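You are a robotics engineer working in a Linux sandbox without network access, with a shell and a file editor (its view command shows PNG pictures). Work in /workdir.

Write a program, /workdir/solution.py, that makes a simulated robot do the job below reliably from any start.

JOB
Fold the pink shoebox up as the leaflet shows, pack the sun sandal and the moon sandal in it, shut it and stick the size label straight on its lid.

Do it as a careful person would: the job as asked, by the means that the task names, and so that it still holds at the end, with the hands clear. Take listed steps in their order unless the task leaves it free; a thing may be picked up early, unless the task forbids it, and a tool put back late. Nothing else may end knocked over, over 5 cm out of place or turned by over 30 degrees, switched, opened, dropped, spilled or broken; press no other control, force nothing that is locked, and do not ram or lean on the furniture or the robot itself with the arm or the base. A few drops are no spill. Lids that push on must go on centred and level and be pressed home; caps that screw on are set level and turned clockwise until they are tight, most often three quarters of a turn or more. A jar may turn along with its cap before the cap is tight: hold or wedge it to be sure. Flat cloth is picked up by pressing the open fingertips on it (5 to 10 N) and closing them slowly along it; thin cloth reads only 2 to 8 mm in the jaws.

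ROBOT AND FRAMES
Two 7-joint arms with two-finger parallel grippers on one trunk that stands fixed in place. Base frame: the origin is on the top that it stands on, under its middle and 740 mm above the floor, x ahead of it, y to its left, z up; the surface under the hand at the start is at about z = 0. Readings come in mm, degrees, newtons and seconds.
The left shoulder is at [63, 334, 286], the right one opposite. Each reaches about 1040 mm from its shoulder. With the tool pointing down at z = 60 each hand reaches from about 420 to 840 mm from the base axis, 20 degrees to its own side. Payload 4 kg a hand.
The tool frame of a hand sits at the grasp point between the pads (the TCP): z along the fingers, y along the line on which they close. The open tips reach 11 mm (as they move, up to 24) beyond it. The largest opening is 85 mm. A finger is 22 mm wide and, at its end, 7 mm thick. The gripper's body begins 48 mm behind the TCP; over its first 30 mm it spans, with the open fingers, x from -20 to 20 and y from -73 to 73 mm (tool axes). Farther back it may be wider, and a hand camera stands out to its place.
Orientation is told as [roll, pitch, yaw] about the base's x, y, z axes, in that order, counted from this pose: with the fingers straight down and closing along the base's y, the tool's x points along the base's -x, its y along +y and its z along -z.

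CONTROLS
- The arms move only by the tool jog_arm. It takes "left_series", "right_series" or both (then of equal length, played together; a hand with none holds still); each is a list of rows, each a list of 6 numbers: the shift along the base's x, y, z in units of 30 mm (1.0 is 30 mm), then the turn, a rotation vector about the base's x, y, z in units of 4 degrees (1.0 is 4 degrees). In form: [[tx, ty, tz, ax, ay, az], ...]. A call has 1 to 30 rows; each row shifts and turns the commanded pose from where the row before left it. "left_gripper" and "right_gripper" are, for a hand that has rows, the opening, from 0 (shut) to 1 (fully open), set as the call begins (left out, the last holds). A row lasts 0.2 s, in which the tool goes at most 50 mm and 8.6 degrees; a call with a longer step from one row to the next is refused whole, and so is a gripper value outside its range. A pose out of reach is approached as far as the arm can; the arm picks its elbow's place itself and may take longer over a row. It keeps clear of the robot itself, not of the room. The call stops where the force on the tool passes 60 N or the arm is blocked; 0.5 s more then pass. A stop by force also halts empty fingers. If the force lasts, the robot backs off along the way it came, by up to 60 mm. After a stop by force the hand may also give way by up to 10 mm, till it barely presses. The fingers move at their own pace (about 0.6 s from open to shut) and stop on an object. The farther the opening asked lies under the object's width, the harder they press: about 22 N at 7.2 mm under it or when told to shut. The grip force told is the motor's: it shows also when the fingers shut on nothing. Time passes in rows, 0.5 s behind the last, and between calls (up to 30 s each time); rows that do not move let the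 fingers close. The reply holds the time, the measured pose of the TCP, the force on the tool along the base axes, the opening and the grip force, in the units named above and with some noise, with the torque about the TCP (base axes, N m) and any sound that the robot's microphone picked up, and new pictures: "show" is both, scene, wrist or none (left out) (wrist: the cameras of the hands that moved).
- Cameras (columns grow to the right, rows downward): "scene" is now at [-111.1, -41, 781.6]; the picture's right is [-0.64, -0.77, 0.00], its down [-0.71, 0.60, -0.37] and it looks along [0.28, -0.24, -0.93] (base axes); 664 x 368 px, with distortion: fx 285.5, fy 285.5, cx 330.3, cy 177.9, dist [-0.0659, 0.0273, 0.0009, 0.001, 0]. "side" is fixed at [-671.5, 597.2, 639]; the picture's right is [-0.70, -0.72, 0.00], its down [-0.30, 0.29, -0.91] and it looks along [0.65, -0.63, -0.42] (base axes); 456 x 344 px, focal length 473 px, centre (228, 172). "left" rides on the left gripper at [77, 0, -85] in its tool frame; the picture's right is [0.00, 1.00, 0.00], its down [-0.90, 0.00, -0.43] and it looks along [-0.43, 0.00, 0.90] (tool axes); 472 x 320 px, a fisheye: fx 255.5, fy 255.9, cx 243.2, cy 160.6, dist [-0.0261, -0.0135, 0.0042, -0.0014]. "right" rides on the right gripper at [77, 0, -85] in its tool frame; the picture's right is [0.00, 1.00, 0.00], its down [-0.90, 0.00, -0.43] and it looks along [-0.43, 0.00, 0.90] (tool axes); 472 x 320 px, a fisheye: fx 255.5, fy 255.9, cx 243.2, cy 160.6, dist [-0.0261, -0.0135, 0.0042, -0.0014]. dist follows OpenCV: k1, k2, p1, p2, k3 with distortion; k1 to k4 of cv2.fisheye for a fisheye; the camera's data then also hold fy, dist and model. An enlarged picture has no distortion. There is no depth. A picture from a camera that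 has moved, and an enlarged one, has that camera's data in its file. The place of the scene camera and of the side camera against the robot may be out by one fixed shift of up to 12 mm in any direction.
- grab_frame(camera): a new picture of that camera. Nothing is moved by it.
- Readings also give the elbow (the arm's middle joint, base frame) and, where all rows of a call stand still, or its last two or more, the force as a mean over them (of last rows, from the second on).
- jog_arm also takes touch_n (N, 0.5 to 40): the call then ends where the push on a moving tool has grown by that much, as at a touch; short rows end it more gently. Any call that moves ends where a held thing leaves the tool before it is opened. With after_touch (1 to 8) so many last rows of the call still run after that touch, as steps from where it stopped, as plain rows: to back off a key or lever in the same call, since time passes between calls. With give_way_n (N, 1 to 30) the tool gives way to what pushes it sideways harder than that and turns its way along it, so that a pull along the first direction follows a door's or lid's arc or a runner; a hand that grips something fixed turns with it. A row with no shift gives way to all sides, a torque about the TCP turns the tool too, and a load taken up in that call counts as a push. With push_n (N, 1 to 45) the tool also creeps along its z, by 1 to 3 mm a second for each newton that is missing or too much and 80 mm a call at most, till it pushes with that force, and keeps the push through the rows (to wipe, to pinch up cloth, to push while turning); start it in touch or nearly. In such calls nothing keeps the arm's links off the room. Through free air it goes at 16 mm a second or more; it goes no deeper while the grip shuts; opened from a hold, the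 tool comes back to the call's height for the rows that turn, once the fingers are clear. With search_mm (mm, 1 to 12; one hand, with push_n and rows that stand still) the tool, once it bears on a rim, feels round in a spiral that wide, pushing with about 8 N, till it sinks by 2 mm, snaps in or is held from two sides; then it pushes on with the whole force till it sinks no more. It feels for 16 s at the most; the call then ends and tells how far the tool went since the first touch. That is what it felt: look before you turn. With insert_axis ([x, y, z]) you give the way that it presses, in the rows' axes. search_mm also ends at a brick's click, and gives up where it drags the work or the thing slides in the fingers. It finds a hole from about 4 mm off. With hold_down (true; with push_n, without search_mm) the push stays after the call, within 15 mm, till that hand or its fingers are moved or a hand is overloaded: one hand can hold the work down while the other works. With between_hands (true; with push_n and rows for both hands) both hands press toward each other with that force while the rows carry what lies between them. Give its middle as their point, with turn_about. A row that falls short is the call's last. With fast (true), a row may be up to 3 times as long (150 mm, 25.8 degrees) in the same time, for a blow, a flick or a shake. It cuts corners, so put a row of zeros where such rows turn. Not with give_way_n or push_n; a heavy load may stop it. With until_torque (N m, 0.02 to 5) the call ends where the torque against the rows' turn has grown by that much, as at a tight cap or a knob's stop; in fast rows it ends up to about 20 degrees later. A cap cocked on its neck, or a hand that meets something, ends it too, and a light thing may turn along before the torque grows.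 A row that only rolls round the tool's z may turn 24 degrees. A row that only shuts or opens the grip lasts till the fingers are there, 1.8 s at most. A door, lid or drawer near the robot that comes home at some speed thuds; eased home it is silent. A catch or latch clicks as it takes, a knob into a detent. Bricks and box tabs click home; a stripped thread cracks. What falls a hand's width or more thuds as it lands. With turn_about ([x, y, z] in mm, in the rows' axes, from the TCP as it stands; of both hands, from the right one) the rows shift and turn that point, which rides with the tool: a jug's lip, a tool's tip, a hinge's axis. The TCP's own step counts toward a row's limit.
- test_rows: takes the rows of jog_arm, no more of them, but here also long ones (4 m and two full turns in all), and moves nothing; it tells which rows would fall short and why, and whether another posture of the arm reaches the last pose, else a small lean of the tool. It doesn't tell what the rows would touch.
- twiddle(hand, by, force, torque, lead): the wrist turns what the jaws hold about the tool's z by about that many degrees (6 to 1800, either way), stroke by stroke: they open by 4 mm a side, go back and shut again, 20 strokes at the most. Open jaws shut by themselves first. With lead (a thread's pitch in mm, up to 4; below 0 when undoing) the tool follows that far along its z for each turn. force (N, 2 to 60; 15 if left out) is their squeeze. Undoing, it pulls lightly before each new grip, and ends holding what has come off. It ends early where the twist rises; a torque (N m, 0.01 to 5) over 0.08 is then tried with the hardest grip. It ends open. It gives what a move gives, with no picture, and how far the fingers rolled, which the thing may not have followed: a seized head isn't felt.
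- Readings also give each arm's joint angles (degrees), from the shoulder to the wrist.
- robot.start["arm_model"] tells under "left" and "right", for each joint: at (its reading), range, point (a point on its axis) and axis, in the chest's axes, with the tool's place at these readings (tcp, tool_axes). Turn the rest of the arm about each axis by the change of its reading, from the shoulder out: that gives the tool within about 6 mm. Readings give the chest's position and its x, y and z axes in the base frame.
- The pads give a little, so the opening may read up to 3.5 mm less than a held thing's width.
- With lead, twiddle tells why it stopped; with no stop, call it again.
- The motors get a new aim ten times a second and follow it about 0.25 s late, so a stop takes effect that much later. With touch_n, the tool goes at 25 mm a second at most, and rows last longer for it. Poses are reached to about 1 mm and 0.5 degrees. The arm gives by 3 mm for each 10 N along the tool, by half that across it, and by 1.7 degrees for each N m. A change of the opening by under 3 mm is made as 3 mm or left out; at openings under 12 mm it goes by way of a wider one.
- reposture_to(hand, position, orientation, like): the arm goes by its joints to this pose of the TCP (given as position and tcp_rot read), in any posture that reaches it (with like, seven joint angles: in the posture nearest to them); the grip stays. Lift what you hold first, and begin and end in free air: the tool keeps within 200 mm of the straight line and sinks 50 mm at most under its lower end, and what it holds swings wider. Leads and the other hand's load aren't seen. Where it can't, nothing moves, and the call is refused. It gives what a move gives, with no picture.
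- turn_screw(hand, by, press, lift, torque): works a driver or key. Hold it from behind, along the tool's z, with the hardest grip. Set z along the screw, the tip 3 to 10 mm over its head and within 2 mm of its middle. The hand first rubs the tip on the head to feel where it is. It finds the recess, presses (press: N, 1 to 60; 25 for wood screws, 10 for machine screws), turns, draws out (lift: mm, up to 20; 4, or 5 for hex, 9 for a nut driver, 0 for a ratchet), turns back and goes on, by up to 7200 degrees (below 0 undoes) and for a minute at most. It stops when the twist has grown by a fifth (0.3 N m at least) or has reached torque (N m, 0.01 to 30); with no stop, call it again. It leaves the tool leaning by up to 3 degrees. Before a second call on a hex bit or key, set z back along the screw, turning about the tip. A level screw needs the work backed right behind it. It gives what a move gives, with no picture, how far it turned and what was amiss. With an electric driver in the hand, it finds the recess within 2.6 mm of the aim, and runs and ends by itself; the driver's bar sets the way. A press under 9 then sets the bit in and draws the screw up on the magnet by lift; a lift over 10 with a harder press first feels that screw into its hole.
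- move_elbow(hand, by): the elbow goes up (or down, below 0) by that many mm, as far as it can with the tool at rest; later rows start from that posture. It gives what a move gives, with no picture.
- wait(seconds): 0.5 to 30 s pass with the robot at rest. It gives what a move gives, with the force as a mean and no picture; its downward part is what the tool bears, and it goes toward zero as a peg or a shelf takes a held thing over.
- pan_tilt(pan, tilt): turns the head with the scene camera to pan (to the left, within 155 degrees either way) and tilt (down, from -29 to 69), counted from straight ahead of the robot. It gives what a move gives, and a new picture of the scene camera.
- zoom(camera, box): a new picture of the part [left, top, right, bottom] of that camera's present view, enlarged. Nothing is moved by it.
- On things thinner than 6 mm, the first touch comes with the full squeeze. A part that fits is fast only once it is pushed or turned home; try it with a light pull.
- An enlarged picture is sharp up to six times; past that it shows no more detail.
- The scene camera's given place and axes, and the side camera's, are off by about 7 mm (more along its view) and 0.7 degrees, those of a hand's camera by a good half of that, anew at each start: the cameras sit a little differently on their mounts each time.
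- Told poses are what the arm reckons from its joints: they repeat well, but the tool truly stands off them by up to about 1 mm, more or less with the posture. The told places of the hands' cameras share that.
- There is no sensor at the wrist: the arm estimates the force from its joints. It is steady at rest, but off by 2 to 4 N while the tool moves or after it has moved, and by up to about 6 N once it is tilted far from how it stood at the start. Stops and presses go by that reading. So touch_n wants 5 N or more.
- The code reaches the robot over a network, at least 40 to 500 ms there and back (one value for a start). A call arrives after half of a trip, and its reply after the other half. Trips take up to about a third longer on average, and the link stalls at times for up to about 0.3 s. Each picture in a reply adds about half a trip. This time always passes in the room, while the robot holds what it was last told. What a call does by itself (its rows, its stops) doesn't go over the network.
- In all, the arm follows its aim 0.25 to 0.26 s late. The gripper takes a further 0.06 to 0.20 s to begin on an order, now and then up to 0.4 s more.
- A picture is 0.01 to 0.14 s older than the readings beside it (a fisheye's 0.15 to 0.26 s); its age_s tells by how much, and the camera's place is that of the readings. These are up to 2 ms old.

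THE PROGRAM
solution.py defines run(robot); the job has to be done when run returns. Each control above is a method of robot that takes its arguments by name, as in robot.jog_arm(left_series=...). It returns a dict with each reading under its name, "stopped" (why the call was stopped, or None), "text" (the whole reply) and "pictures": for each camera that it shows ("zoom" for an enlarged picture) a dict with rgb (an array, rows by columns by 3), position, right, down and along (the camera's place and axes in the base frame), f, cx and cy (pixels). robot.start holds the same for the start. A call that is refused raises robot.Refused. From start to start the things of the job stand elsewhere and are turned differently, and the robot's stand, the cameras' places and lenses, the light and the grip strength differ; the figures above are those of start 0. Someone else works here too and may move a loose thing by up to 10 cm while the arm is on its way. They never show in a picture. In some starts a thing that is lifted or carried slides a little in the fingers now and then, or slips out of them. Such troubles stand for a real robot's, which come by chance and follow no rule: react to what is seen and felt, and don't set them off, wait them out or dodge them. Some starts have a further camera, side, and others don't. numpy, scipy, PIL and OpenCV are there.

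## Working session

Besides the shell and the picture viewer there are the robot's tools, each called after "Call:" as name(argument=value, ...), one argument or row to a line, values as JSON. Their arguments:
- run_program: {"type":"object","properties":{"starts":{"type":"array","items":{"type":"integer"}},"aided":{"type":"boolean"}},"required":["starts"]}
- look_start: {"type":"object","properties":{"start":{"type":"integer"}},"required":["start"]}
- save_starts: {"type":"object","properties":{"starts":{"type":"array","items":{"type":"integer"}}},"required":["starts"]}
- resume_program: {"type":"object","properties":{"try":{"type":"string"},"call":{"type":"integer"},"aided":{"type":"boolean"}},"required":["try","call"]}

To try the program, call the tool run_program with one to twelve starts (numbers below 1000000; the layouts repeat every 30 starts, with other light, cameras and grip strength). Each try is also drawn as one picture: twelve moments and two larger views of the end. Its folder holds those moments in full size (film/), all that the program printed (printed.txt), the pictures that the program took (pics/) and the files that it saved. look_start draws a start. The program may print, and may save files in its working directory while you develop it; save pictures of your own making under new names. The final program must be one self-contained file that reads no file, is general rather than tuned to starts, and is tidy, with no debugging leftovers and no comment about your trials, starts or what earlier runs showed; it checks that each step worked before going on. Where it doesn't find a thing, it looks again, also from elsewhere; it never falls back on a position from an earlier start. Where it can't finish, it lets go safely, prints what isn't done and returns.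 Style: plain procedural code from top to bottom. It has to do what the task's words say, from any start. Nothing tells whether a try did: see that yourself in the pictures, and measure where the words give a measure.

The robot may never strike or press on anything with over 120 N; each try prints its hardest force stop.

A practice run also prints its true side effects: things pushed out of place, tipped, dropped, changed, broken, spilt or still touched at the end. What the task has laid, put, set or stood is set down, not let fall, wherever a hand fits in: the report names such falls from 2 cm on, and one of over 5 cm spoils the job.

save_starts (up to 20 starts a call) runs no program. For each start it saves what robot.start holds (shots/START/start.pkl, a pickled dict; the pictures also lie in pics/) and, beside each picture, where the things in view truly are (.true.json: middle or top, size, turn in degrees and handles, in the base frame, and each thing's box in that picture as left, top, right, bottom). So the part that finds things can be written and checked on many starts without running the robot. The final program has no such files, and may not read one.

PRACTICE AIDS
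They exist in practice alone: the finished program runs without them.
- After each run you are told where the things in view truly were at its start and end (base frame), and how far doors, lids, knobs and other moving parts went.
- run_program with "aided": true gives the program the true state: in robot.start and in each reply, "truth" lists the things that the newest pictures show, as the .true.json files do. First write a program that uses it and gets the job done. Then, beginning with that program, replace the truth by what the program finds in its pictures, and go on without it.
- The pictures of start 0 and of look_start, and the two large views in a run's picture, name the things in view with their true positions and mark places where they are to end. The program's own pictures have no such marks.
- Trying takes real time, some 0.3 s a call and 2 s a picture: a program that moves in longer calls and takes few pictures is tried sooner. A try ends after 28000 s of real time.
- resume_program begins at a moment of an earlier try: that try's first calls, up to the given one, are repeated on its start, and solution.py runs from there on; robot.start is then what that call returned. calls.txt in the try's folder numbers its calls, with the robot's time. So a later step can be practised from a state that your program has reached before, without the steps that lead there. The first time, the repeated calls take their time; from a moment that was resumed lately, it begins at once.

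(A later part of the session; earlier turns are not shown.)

Call:
run_program(
  starts=[26,27,28,29,33,39],
  aided=true,
)

```text
start 26: the program ran to its end; ended at 123 s after 48 calls; force stops 0; side effects: none; picture: runs/058_start26/film.png
truly, at the start (base frame, mm): pink shoebox middle [309.0, -462.0, 1.0], turned -36.0 degrees; sun sandal middle [84.0, -144.0, 14.0], turned 38.0 degrees; pink shoebox inside top [311.0, -459.0, 2.0], turned -36.0 degrees; moon sandal middle [296.0, -164.0, 14.0], turned -46.0 degrees; size label middle [617.0, -558.0, 75.0], turned -42.0 degrees; pink shoebox right outer wall middle [408.0, -534.0, 1.0], turned to -0.0 degrees (shut 90.0, open 0.0); pink shoebox right wall top middle [437.0, -555.0, 1.0], turned to 0.0 degrees (shut 90.0, open 0.0); pink shoebox right inner wall middle [466.0, -576.0, 1.0], turned to 0.0 degrees (shut 90.0, open 0.0); pink shoebox right back ear middle [454.0, -454.0, 1.0], turned to 0.0 degrees (shut 90.0, open 0.0); pink shoebox right front ear middle [345.0, -603.0, 1.0], turned to -0.0 degrees (shut 90.0, open 0.0); leaflet middle [673.0, -236.0, 133.0], turned -40.0 degrees; label feeder middle [641.0, -531.0, 38.0], turned -42.0 degrees; pink shoebox back wall middle [364.0, -386.0, 1.0], turned to -0.0 degrees (shut 90.0, open 0.0); pink shoebox right lid wing middle [505.0, -372.0, 1.0], turned to 0.0 degrees (shut 90.0, open 0.0); pink shoebox front wall middle [254.0, -538.0, 1.0], turned to 0.0 degrees (shut 90.0, open 0.0); pink shoebox lid middle [419.0, -311.0, 1.0], turned to -0.0 degrees (shut 90.0, open 0.0)
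truly, at the end (base frame, mm): pink shoebox middle [309.0, -462.0, 1.0], turned -36.0 degrees; sun sandal middle [84.0, -144.0, 14.0], turned 38.0 degrees; pink shoebox inside top [311.0, -459.0, 2.0], turned -36.0 degrees; moon sandal middle [296.0, -164.0, 14.0], turned -46.0 degrees; size label middle [617.0, -558.0, 75.0], turned -42.0 degrees
truly, parts that move: pink shoebox right outer wall turns from 90 (shut) to 0 (open) degrees: -0 at the start, -0 to -0 on the way, -0 at the end; pink shoebox right wall top turns from 90 (shut) to 0 (open) degrees: 0 at the start, 0 to 0 on the way, 0 at the end; pink shoebox right inner wall turns from 90 (shut) to 0 (open) degrees: 0 at the start, 0 to 0 on the way, 0 at the end; pink shoebox right back ear turns from 90 (shut) to 0 (open) degrees: 0 at the start, 0 to 0 on the way, 0 at the end; pink shoebox right front ear turns from 90 (shut) to 0 (open) degrees: -0 at the start, -0 to -0 on the way, -0 at the end; pink shoebox back wall turns from 90 (shut) to 0 (open) degrees: -0 at the start, -0 to -0 on the way, -0 at the end; pink shoebox right lid wing turns from 90 (shut) to 0 (open) degrees: 0 at the start, 0 to 0 on the way, 0 at the end; pink shoebox front wall turns from 90 (shut) to 0 (open) degrees: 0 at the start, 0 to 0 on the way, 0 at the end

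start 27: the program ran to its end; ended at 119 s after 44 calls; force stops 0; side effects: none; picture: runs/058_start27/film.png
truly, at the start (base frame, mm): pink shoebox middle [276.0, -404.0, 1.0], turned -50.0 degrees; sun sandal middle [196.0, -34.0, 14.0], turned 132.0 degrees; pink shoebox inside top [279.0, -401.0, 2.0], turned -50.0 degrees; moon sandal middle [251.0, -152.0, 14.0], turned -51.0 degrees; size label middle [562.0, -539.0, 75.0], turned -13.0 degrees; label feeder middle [570.0, -503.0, 38.0], turned -13.0 degrees; pink shoebox right inner wall middle [400.0, -553.0, 1.0], turned to 0.0 degrees (shut 90.0, open 0.0); pink shoebox right wall top middle [377.0, -526.0, 1.0], turned to 0.0 degrees (shut 90.0, open 0.0); pink shoebox right outer wall middle [354.0, -498.0, 1.0], turned to -0.0 degrees (shut 90.0, open 0.0); pink shoebox right back ear middle [419.0, -431.0, 1.0], turned to 0.0 degrees (shut 90.0, open 0.0); pink shoebox right front ear middle [276.0, -549.0, 1.0], turned to -0.0 degrees (shut 90.0, open 0.0); pink shoebox left lid wing middle [353.0, -202.0, 1.0], turned to 0.0 degrees (shut 90.0, open 0.0); pink shoebox right lid wing middle [488.0, -365.0, 1.0], turned to 0.0 degrees (shut 90.0, open 0.0); leaflet middle [642.0, -146.0, 133.0], turned -48.0 degrees; pink shoebox tuck flap middle [489.0, -227.0, 1.0], turned to -0.0 degrees (shut 90.0, open 0.0); pink shoebox back wall middle [348.0, -344.0, 1.0], turned to -0.0 degrees (shut 90.0, open 0.0)
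truly, at the end (base frame, mm): pink shoebox middle [276.0, -404.0, 1.0], turned -50.0 degrees; sun sandal middle [196.0, -34.0, 14.0], turned 132.0 degrees; pink shoebox inside top [279.0, -401.0, 2.0], turned -50.0 degrees; moon sandal middle [251.0, -152.0, 14.0], turned -51.0 degrees; size label middle [562.0, -539.0, 75.0], turned -13.0 degrees
truly, parts that move: pink shoebox right inner wall turns from 90 (shut) to 0 (open) degrees: 0 at the start, 0 to 0 on the way, 0 at the end; pink shoebox right wall top turns from 90 (shut) to 0 (open) degrees: 0 at the start, 0 to 0 on the way, 0 at the end; pink shoebox right outer wall turns from 90 (shut) to 0 (open) degrees: -0 at the start, -0 to -0 on the way, -0 at the end; pink shoebox right back ear turns from 90 (shut) to 0 (open) degrees: 0 at the start, 0 to 0 on the way, 0 at the end; pink shoebox right front ear turns from 90 (shut) to 0 (open) degrees: -0 at the start, -0 to -0 on the way, -0 at the end; pink shoebox left lid wing turns from 90 (shut) to 0 (open) degrees: 0 at the start, 0 to 0 on the way, 0 at the end; pink shoebox right lid wing turns from 90 (shut) to 0 (open) degrees: 0 at the start, 0 to 0 on the way, 0 at the end; pink shoebox tuck flap turns from 90 (shut) to 0 (open) degrees: -0 at the start, -0 to -0 on the way, -0 at the end

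start 28: the program ran to its end; ended at 103 s after 47 calls; force stops 0; side effects: none; picture: runs/058_start28/film.png
truly, at the start (base frame, mm): pink shoebox middle [255.0, -417.0, 1.0], turned -46.0 degrees; sun sandal middle [106.0, -81.0, 14.0], turned -150.0 degrees; pink shoebox inside top [258.0, -414.0, 2.0], turned -46.0 degrees; moon sandal middle [265.0, -157.0, 14.0], turned -27.0 degrees; size label middle [585.0, -625.0, 75.0], turned -32.0 degrees; leaflet middle [522.0, -106.0, 133.0], turned -42.0 degrees; pink shoebox right back ear middle [400.0, -433.0, 1.0], turned to 0.0 degrees (shut 90.0, open 0.0); pink shoebox right wall top middle [366.0, -531.0, 1.0], turned to 0.0 degrees (shut 90.0, open 0.0); pink shoebox right inner wall middle [390.0, -557.0, 1.0], turned to 0.0 degrees (shut 90.0, open 0.0); pink shoebox right lid wing middle [464.0, -362.0, 1.0], turned to 0.0 degrees (shut 90.0, open 0.0); pink shoebox right outer wall middle [340.0, -505.0, 1.0], turned to -0.0 degrees (shut 90.0, open 0.0); label feeder middle [605.0, -594.0, 38.0], turned -32.0 degrees; pink shoebox left lid wing middle [317.0, -210.0, 1.0], turned to 0.0 degrees (shut 90.0, open 0.0); pink shoebox tuck flap middle [454.0, -224.0, 1.0], turned to -0.0 degrees (shut 90.0, open 0.0); pink shoebox back wall middle [323.0, -351.0, 1.0], turned to -0.0 degrees (shut 90.0, open 0.0); pink shoebox lid middle [390.0, -287.0, 1.0], turned to -0.0 degrees (shut 90.0, open 0.0)
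truly, at the end (base frame, mm): pink shoebox middle [255.0, -417.0, 1.0], turned -46.0 degrees; sun sandal middle [106.0, -81.0, 14.0], turned -150.0 degrees; pink shoebox inside top [258.0, -414.0, 2.0], turned -46.0 degrees; moon sandal middle [265.0, -157.0, 14.0], turned -27.0 degrees; size label middle [585.0, -625.0, 75.0], turned -32.0 degrees
truly, parts that move: pink shoebox right back ear turns from 90 (shut) to 0 (open) degrees: 0 at the start, 0 to 0 on the way, 0 at the end; pink shoebox right wall top turns from 90 (shut) to 0 (open) degrees: 0 at the start, 0 to 0 on the way, 0 at the end; pink shoebox right inner wall turns from 90 (shut) to 0 (open) degrees: 0 at the start, 0 to 0 on the way, 0 at the end; pink shoebox right lid wing turns from 90 (shut) to 0 (open) degrees: 0 at the start, 0 to 0 on the way, 0 at the end; pink shoebox right outer wall turns from 90 (shut) to 0 (open) degrees: -0 at the start, -0 to -0 on the way, -0 at the end; pink shoebox left lid wing turns from 90 (shut) to 0 (open) degrees: 0 at the start, 0 to 0 on the way, 0 at the end; pink shoebox tuck flap turns from 90 (shut) to 0 (open) degrees: -0 at the start, -0 to -0 on the way, -0 at the end; pink shoebox back wall turns from 90 (shut) to 0 (open) degrees: -0 at the start, -0 to -0 on the way, -0 at the end

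start 29: the program ran to its end; ended at 121 s after 44 calls; force stops 0; side effects: none; picture: runs/058_start29/film.png
truly, at the start (base frame, mm): pink shoebox middle [303.0, -364.0, 1.0], turned -51.0 degrees; sun sandal middle [109.0, -98.0, 14.0], turned -32.0 degrees; pink shoebox inside top [306.0, -361.0, 2.0], turned -51.0 degrees; moon sandal middle [282.0, -125.0, 14.0], turned -40.0 degrees; size label middle [600.0, -501.0, 75.0], turned -37.0 degrees; leaflet middle [594.0, -73.0, 133.0], turned -50.0 degrees; pink shoebox right inner wall middle [425.0, -516.0, 1.0], turned to 0.0 degrees (shut 90.0, open 0.0); pink shoebox right wall top middle [402.0, -488.0, 1.0], turned to 0.0 degrees (shut 90.0, open 0.0); pink shoebox right outer wall middle [380.0, -460.0, 1.0], turned to -0.0 degrees (shut 90.0, open 0.0); pink shoebox right front ear middle [301.0, -510.0, 1.0], turned to -0.0 degrees (shut 90.0, open 0.0); label feeder middle [622.0, -472.0, 38.0], turned -37.0 degrees; pink shoebox tuck flap middle [519.0, -191.0, 1.0], turned to -0.0 degrees (shut 90.0, open 0.0); pink shoebox right back ear middle [446.0, -394.0, 1.0], turned to 0.0 degrees (shut 90.0, open 0.0); pink shoebox left lid wing middle [384.0, -164.0, 1.0], turned to 0.0 degrees (shut 90.0, open 0.0); pink shoebox lid middle [449.0, -247.0, 1.0], turned to 0.0 degrees (shut 90.0, open 0.0); pink shoebox front wall middle [230.0, -422.0, 1.0], turned to 0.0 degrees (shut 90.0, open 0.0)
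truly, at the end (base frame, mm): pink shoebox middle [303.0, -364.0, 1.0], turned -51.0 degrees; sun sandal middle [109.0, -98.0, 14.0], turned -32.0 degrees; pink shoebox inside top [306.0, -361.0, 2.0], turned -51.0 degrees; moon sandal middle [282.0, -125.0, 14.0], turned -40.0 degrees; size label middle [600.0, -501.0, 75.0], turned -37.0 degrees
truly, parts that move: pink shoebox right inner wall turns from 90 (shut) to 0 (open) degrees: 0 at the start, 0 to 0 on the way, 0 at the end; pink shoebox right wall top turns from 90 (shut) to 0 (open) degrees: 0 at the start, 0 to 0 on the way, 0 at the end; pink shoebox right outer wall turns from 90 (shut) to 0 (open) degrees: -0 at the start, -0 to -0 on the way, -0 at the end; pink shoebox right front ear turns from 90 (shut) to 0 (open) degrees: -0 at the start, -0 to -0 on the way, -0 at the end; pink shoebox tuck flap turns from 90 (shut) to 0 (open) degrees: -0 at the start, -0 to -0 on the way, -0 at the end; pink shoebox right back ear turns from 90 (shut) to 0 (open) degrees: 0 at the start, 0 to 0 on the way, 0 at the end; pink shoebox left lid wing turns from 90 (shut) to 0 (open) degrees: 0 at the start, 0 to 0 on the way, 0 at the end; pink shoebox lid turns from 90 (shut) to 0 (open) degrees: 0 at the start, 0 to 0 on the way, 0 at the end

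start 33: the program ran to its end; ended at 32 s after 18 calls; force stops 0; side effects: none; picture: runs/058_start33/film.png
truly, at the start (base frame, mm): pink shoebox middle [306.0, 490.0, 1.0], turned 173.0 degrees; sun sandal middle [332.0, 55.0, 14.0], turned -19.0 degrees; pink shoebox inside top [305.0, 486.0, 2.0], turned 173.0 degrees; moon sandal middle [38.0, 145.0, 14.0], turned -13.0 degrees; size label middle [299.0, 723.0, 75.0], turned 101.0 degrees; pink shoebox left outer wall middle [427.0, 474.0, 1.0], turned to -0.0 degrees (shut 90.0, open 0.0); pink shoebox left wall top middle [463.0, 469.0, 1.0], turned to 0.0 degrees (shut 90.0, open 0.0); pink shoebox left front ear middle [430.0, 567.0, 1.0], turned to -0.0 degrees (shut 90.0, open 0.0); pink shoebox left back ear middle [406.0, 384.0, 1.0], turned to 0.0 degrees (shut 90.0, open 0.0); pink shoebox left inner wall middle [499.0, 465.0, 1.0], turned to 0.0 degrees (shut 90.0, open 0.0); pink shoebox front wall middle [318.0, 583.0, 1.0], turned to 0.0 degrees (shut 90.0, open 0.0); pink shoebox back wall middle [294.0, 396.0, 1.0], turned to -0.0 degrees (shut 90.0, open 0.0); pink shoebox left lid wing middle [387.0, 290.0, 1.0], turned to 0.0 degrees (shut 90.0, open 0.0); pink shoebox tuck flap middle [271.0, 216.0, 1.0], turned to -0.0 degrees (shut 90.0, open 0.0); pink shoebox right outer wall middle [185.0, 506.0, 1.0], turned to -0.0 degrees (shut 90.0, open 0.0); pink shoebox lid middle [282.0, 304.0, 1.0], turned to 0.0 degrees (shut 90.0, open 0.0)
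truly, at the end (base frame, mm): pink shoebox middle [306.0, 490.0, 1.0], turned 173.0 degrees; sun sandal middle [332.0, 55.0, 14.0], turned -19.0 degrees; pink shoebox inside top [305.0, 486.0, 2.0], turned 173.0 degrees; moon sandal middle [38.0, 145.0, 14.0], turned -13.0 degrees; size label middle [299.0, 723.0, 75.0], turned 101.0 degrees
truly, parts that move: pink shoebox left outer wall turns from 90 (shut) to 0 (open) degrees: -0 at the start, -0 to -0 on the way, -0 at the end; pink shoebox left wall top turns from 90 (shut) to 0 (open) degrees: 0 at the start, 0 to 0 on the way, 0 at the end; pink shoebox left front ear turns from 90 (shut) to 0 (open) degrees: -0 at the start, -0 to -0 on the way, -0 at the end; pink shoebox left back ear turns from 90 (shut) to 0 (open) degrees: 0 at the start, 0 to 0 on the way, 0 at the end; pink shoebox left inner wall turns from 90 (shut) to 0 (open) degrees: 0 at the start, 0 to 0 on the way, 0 at the end; pink shoebox front wall turns from 90 (shut) to 0 (open) degrees: 0 at the start, 0 to 0 on the way, 0 at the end; pink shoebox back wall turns from 90 (shut) to 0 (open) degrees: -0 at the start, -0 to -0 on the way, -0 at the end; pink shoebox left lid wing turns from 90 (shut) to 0 (open) degrees: 0 at the start, 0 to 0 on the way, 0 at the end

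start 39: the program ran to its end; ended at 15 s after 7 calls; force stops 0; side effects: none; picture: runs/058_start39/film.png
truly, at the start (base frame, mm): pink shoebox middle [325.0, 481.0, 1.0], turned 93.0 degrees; sun sandal middle [117.0, 98.0, 14.0], turned 53.0 degrees; pink shoebox inside top [321.0, 480.0, 2.0], turned 93.0 degrees; moon sandal middle [283.0, 156.0, 14.0], turned 85.0 degrees; size label middle [150.0, 672.0, 75.0], turned 66.0 degrees; pink shoebox front wall middle [419.0, 486.0, 1.0], turned to 0.0 degrees (shut 90.0, open 0.0); pink shoebox left front ear middle [424.0, 373.0, 1.0], turned to -0.0 degrees (shut 90.0, open 0.0); pink shoebox left outer wall middle [332.0, 358.0, 1.0], turned to -0.0 degrees (shut 90.0, open 0.0); pink shoebox right front ear middle [411.0, 598.0, 1.0], turned to -0.0 degrees (shut 90.0, open 0.0); pink shoebox left wall top middle [334.0, 322.0, 1.0], turned to 0.0 degrees (shut 90.0, open 0.0); pink shoebox right outer wall middle [319.0, 603.0, 1.0], turned to -0.0 degrees (shut 90.0, open 0.0); pink shoebox left inner wall middle [336.0, 286.0, 1.0], turned to 0.0 degrees (shut 90.0, open 0.0); pink shoebox back wall middle [231.0, 476.0, 1.0], turned to -0.0 degrees (shut 90.0, open 0.0); pink shoebox left back ear middle [239.0, 363.0, 1.0], turned to 0.0 degrees (shut 90.0, open 0.0); pink shoebox right wall top middle [317.0, 639.0, 1.0], turned to 0.0 degrees (shut 90.0, open 0.0); pink shoebox right back ear middle [227.0, 588.0, 1.0], turned to 0.0 degrees (shut 90.0, open 0.0)
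truly, at the end (base frame, mm): pink shoebox middle [325.0, 481.0, 1.0], turned 93.0 degrees; sun sandal middle [117.0, 98.0, 14.0], turned 53.0 degrees; pink shoebox inside top [321.0, 480.0, 2.0], turned 93.0 degrees; moon sandal middle [283.0, 156.0, 14.0], turned 85.0 degrees; size label middle [150.0, 672.0, 75.0], turned 66.0 degrees; pink shoebox left inner wall middle [336.0, 286.0, 1.0], turned to 0.0 degrees (shut 90.0, open 0.0); orange t-shirt middle [195.0, -254.0, 26.0], its own corners (two of the hem, then the upper outer ends) [[177.0, -246.0, 1.0], [211.0, -305.0, 1.0], [233.0, -341.0, 5.0], [128.0, -181.0, 1.0]], the middle of its top edge [195.0, -369.0, 1.0], 24% lying open
truly, parts that move: pink shoebox front wall turns from 90 (shut) to 0 (open) degrees: 0 at the start, 0 to 0 on the way, 0 at the end; pink shoebox left front ear turns from 90 (shut) to 0 (open) degrees: -0 at the start, -0 to -0 on the way, -0 at the end; pink shoebox left outer wall turns from 90 (shut) to 0 (open) degrees: -0 at the start, -0 to -0 on the way, -0 at the end; pink shoebox right front ear turns from 90 (shut) to 0 (open) degrees: -0 at the start, -0 to -0 on the way, -0 at the end; pink shoebox left wall top turns from 90 (shut) to 0 (open) degrees: 0 at the start, 0 to 0 on the way, 0 at the end; pink shoebox right outer wall turns from 90 (shut) to 0 (open) degrees: -0 at the start, -0 to -0 on the way, -0 at the end; pink shoebox left inner wall turns from 90 (shut) to 0 (open) degrees: 0 at the start, 0 to 0 on the way, 0 at the end; pink shoebox back wall turns from 90 (shut) to 0 (open) degrees: -0 at the start, -0 to -0 on the way, -0 at the end
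```

```bash
cd /workdir && ls && ls runs | tail -30 && ls data && wc -l src/*.py dev/*.py
```

```text
data
dev
last.sh
mk.sh
mont.py
pics
runs
shots
solution.py
src
start0
summ.py
056_start10
056_start11
056_start12
056_start13
056_start2
056_start3
056_start4
056_start5
056_start6
056_start7
056_start8
056_start9
057_start14
057_start15
057_start16
057_start17
057_start18
057_start19
057_start20
057_start21
057_start22
057_start23
057_start24
057_start25
058_start26
058_start27
058_start28
058_start29
058_start33
058_start39
0.pkl
1.pkl
10.pkl
11.pkl
12.pkl
13.pkl
2.pkl
3.pkl
4.pkl
5.pkl
6.pkl
7.pkl
8.pkl
9.pkl
  180 src/a_geo.py
  379 src/b_arm.py
  370 src/d_fold.py
   42 src/e_pack.py
   38 src/f_label.py
  100 dev/base.py
   19 dev/cam.py
   58 dev/collect.py
   49 dev/e1.py
   26 dev/e2.py
   49 dev/e_label.py
   48 dev/fake.py
   49 dev/kin.py
   30 dev/maps.py
   80 dev/stub.py
   59 dev/truth.py
 1576 total
```

```bash
cd /workdir && cat src/a_geo.py
```

```text
"""Fold the pink shoebox, pack the two sandals, shut the lid and stick the size label on it.

Lengths are in mm and angles in degrees. A pose is a pair (position, axes as columns).
The box's own frame has u along the front wall, v toward the lid's hinge and z up.
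"""
import itertools

import cv2
import numpy as np
from scipy import ndimage
from scipy.spatial.transform import Rotation

# Everything that is known so far: the robot, its last readings and what has been seen.
WORLD = {}

X, Y, Z = np.eye(3)
HANDS = ('left', 'right')
OTHER = {'left': 'right', 'right': 'left'}


# ---------------------------------------------------------------- geometry

def vec(*values):
    return np.array(values, float)


def unit(v):
    return np.asarray(v, float) / np.linalg.norm(v)


def sin(angle):
    return np.sin(np.radians(angle))


def cos(angle):
    return np.cos(np.radians(angle))


def wrap(angle):
    return (angle + 180) % 360 - 180


def heading(v):
    return float(np.degrees(np.arctan2(v[1], v[0])))


def turn(axis, angle):
    return Rotation.from_rotvec(unit(axis) * np.radians(angle)).as_matrix()


def angle_between(a, b):
    return float(np.degrees(np.arccos(np.clip((np.sum(a * b) - 1) / 2, -1, 1))))


def level_pose(x, y, yaw, z=0.0):
    return vec(x, y, z), turn(Z, yaw)


def compose(a, b):
    return a[0] + a[1] @ b[0], a[1] @ b[1]


def inverse(a):
    return -a[1].T @ a[0], a[1].T


def place(pose, points):
    return pose[0] + np.asarray(points, float) @ pose[1].T


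def shifted(pose, by):
    return pose[0] + by, pose[1]


def backed(pose, by):
    """The tool pose drawn back along the fingers."""
    return pose[0] - by * pose[1][:, 2], pose[1]


def swung(point, axis, angle):
    """The motion that turns things about an axis through a point."""
    axes = turn(axis, angle)
    return point - axes @ point, axes


def blend(a, b, share):
    twist = Rotation.from_matrix(b[1] @ a[1].T).as_rotvec()
    return a[0] + share * (b[0] - a[0]), Rotation.from_rotvec(share * twist).as_matrix() @ a[1]


def rectangle(x0, x1, y0, y1):
    return np.array([(x0, y0), (x1, y0), (x1, y1), (x0, y1)], float)


def at_height(outline, z):
    return np.c_[outline, np.full(len(outline), z)]


def outward_normals(outline):
    edges = np.roll(outline, -1, 0) - outline
    normals = np.c_[edges[:, 1], -edges[:, 0]] / np.linalg.norm(edges, axis=1)[:, None]
    return normals * np.sign(np.sum(normals * (outline - outline.mean(0)), 1))[:, None]


def prism(pose, outline, low, high):
    """A solid: a convex outline in the pose's x-y plane, drawn out along its z."""
    outline = np.asarray(outline, float)
    normals = outward_normals(outline)
    return {'pose': pose, 'outline': outline, 'normals': normals,
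            'offsets': np.sum(normals * outline, 1), 'low': low, 'high': high}


def distance_to(solid, points):
    local = (points.reshape(-1, 3) - solid['pose'][0]) @ solid['pose'][1]
    side = (solid['normals'] @ local[:, :2].T - solid['offsets'][:, None]).max(0)
    cap = np.maximum(solid['low'] - local[:, 2], local[:, 2] - solid['high'])
    outside = np.hypot(np.maximum(side, 0), np.maximum(cap, 0))
    return (outside + np.minimum(np.maximum(side, cap), 0)).reshape(points.shape[:-1])


ORIGIN = level_pose(0, 0, 0)


# ---------------------------------------------------------------- the blank

CARD = 1.6
WALL_V, WALL_TOP, SIDE_U, EAR_U, WING_U = 60.0, 128.0, 88.2, 86.0, 80.0
ROLL_U, INNER_U, INNER_END, TUCK_V, TUCK_END = 156.3, 161.0, 227.5, 245.7, 309.0


def blank_panels():
    """Each panel's parent, a point on its crease, the crease's axis and its outline when flat."""
    panels = {
        'base': (None, (0, 0), X, rectangle(-SIDE_U, SIDE_U, -WALL_V, WALL_V)),
        'front': ('base', (0, -WALL_V), -X, rectangle(-EAR_U, EAR_U, -127.6, -WALL_V)),
        'back': ('base', (0, WALL_V), X, rectangle(-EAR_U, EAR_U, WALL_V, WALL_TOP)),
        'lid': ('back', (0, WALL_TOP), X, rectangle(-WING_U, WING_U, WALL_TOP, TUCK_V)),
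        'tuck': ('lid', (0, TUCK_V), X,
                 [(-76, TUCK_V), (76, TUCK_V), (76, 289), (70, 303), (56, TUCK_END),
                  (-56, TUCK_END), (-70, 303), (-76, 289)]),
    }
    ear = np.array([(EAR_U, 62), (137.5, 62), (141.5, 66), (141.5, 111), (117.5, 125), (EAR_U, 126.5)])
    wing = np.array([(WING_U, 131.5), (88, 132.5), (98, 136.5), (110, 143.5), (124, 158),
                     (139.6, 180.5), (139.6, 221), (WING_U, 242)])
    inner = np.array([(INNER_U, -58), (INNER_END, -55), (INNER_END, 55), (INNER_U, 58)])
    for side in (1, -1):
        axis = -side * Y
        panels['front ear', side] = ('front', (side * EAR_U, 0), axis, ear * (side, -1))
        panels['back ear', side] = ('back', (side * EAR_U, 0), axis, ear * (side, 1))
        panels['outer', side] = ('base', (side * SIDE_U, 0), axis,
                                 rectangle(SIDE_U, ROLL_U, -61, 61) * (side, 1))
        panels['rim', side] = (('outer', side), (side * ROLL_U, 0), axis,
                               rectangle(ROLL_U, INNER_U, -58, 58) * (side, 1))
        panels['inner', side] = (('rim', side), (side * INNER_U, 0), axis, inner * (side, 1))
        panels['wing', side] = ('lid', (side * WING_U, 0), axis, wing * (side, 1))
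    return {name: (parent, vec(*point, CARD / 2), axis, np.array(outline, float))
            for name, (parent, point, axis, outline) in panels.items()}


PANELS = blank_panels()


def panel_poses(folds, pose=ORIGIN):
    """For each panel, the motion from where it lies in the flat blank to where it is."""
    poses = {'base': pose}
    for name, (parent, point, axis, _) in PANELS.items():
        if parent:
            poses[name] = compose(poses[parent], swung(point, axis, folds[name]))
    return poses


def box_solids(changes=None, without=()):
    """The panels that stand off the table, as they are or with some folds changed."""
    if 'box' not in WORLD:
        return []
    poses = panel_poses({**WORLD['folds'], **(changes or {})}, WORLD['box'])
    return [prism(poses[name], PANELS[name][3], 0, CARD) for name in PANELS
            if name not in without and place(poses[name], at_height(PANELS[name][3], 0))[:, 2].max() > 6]
```

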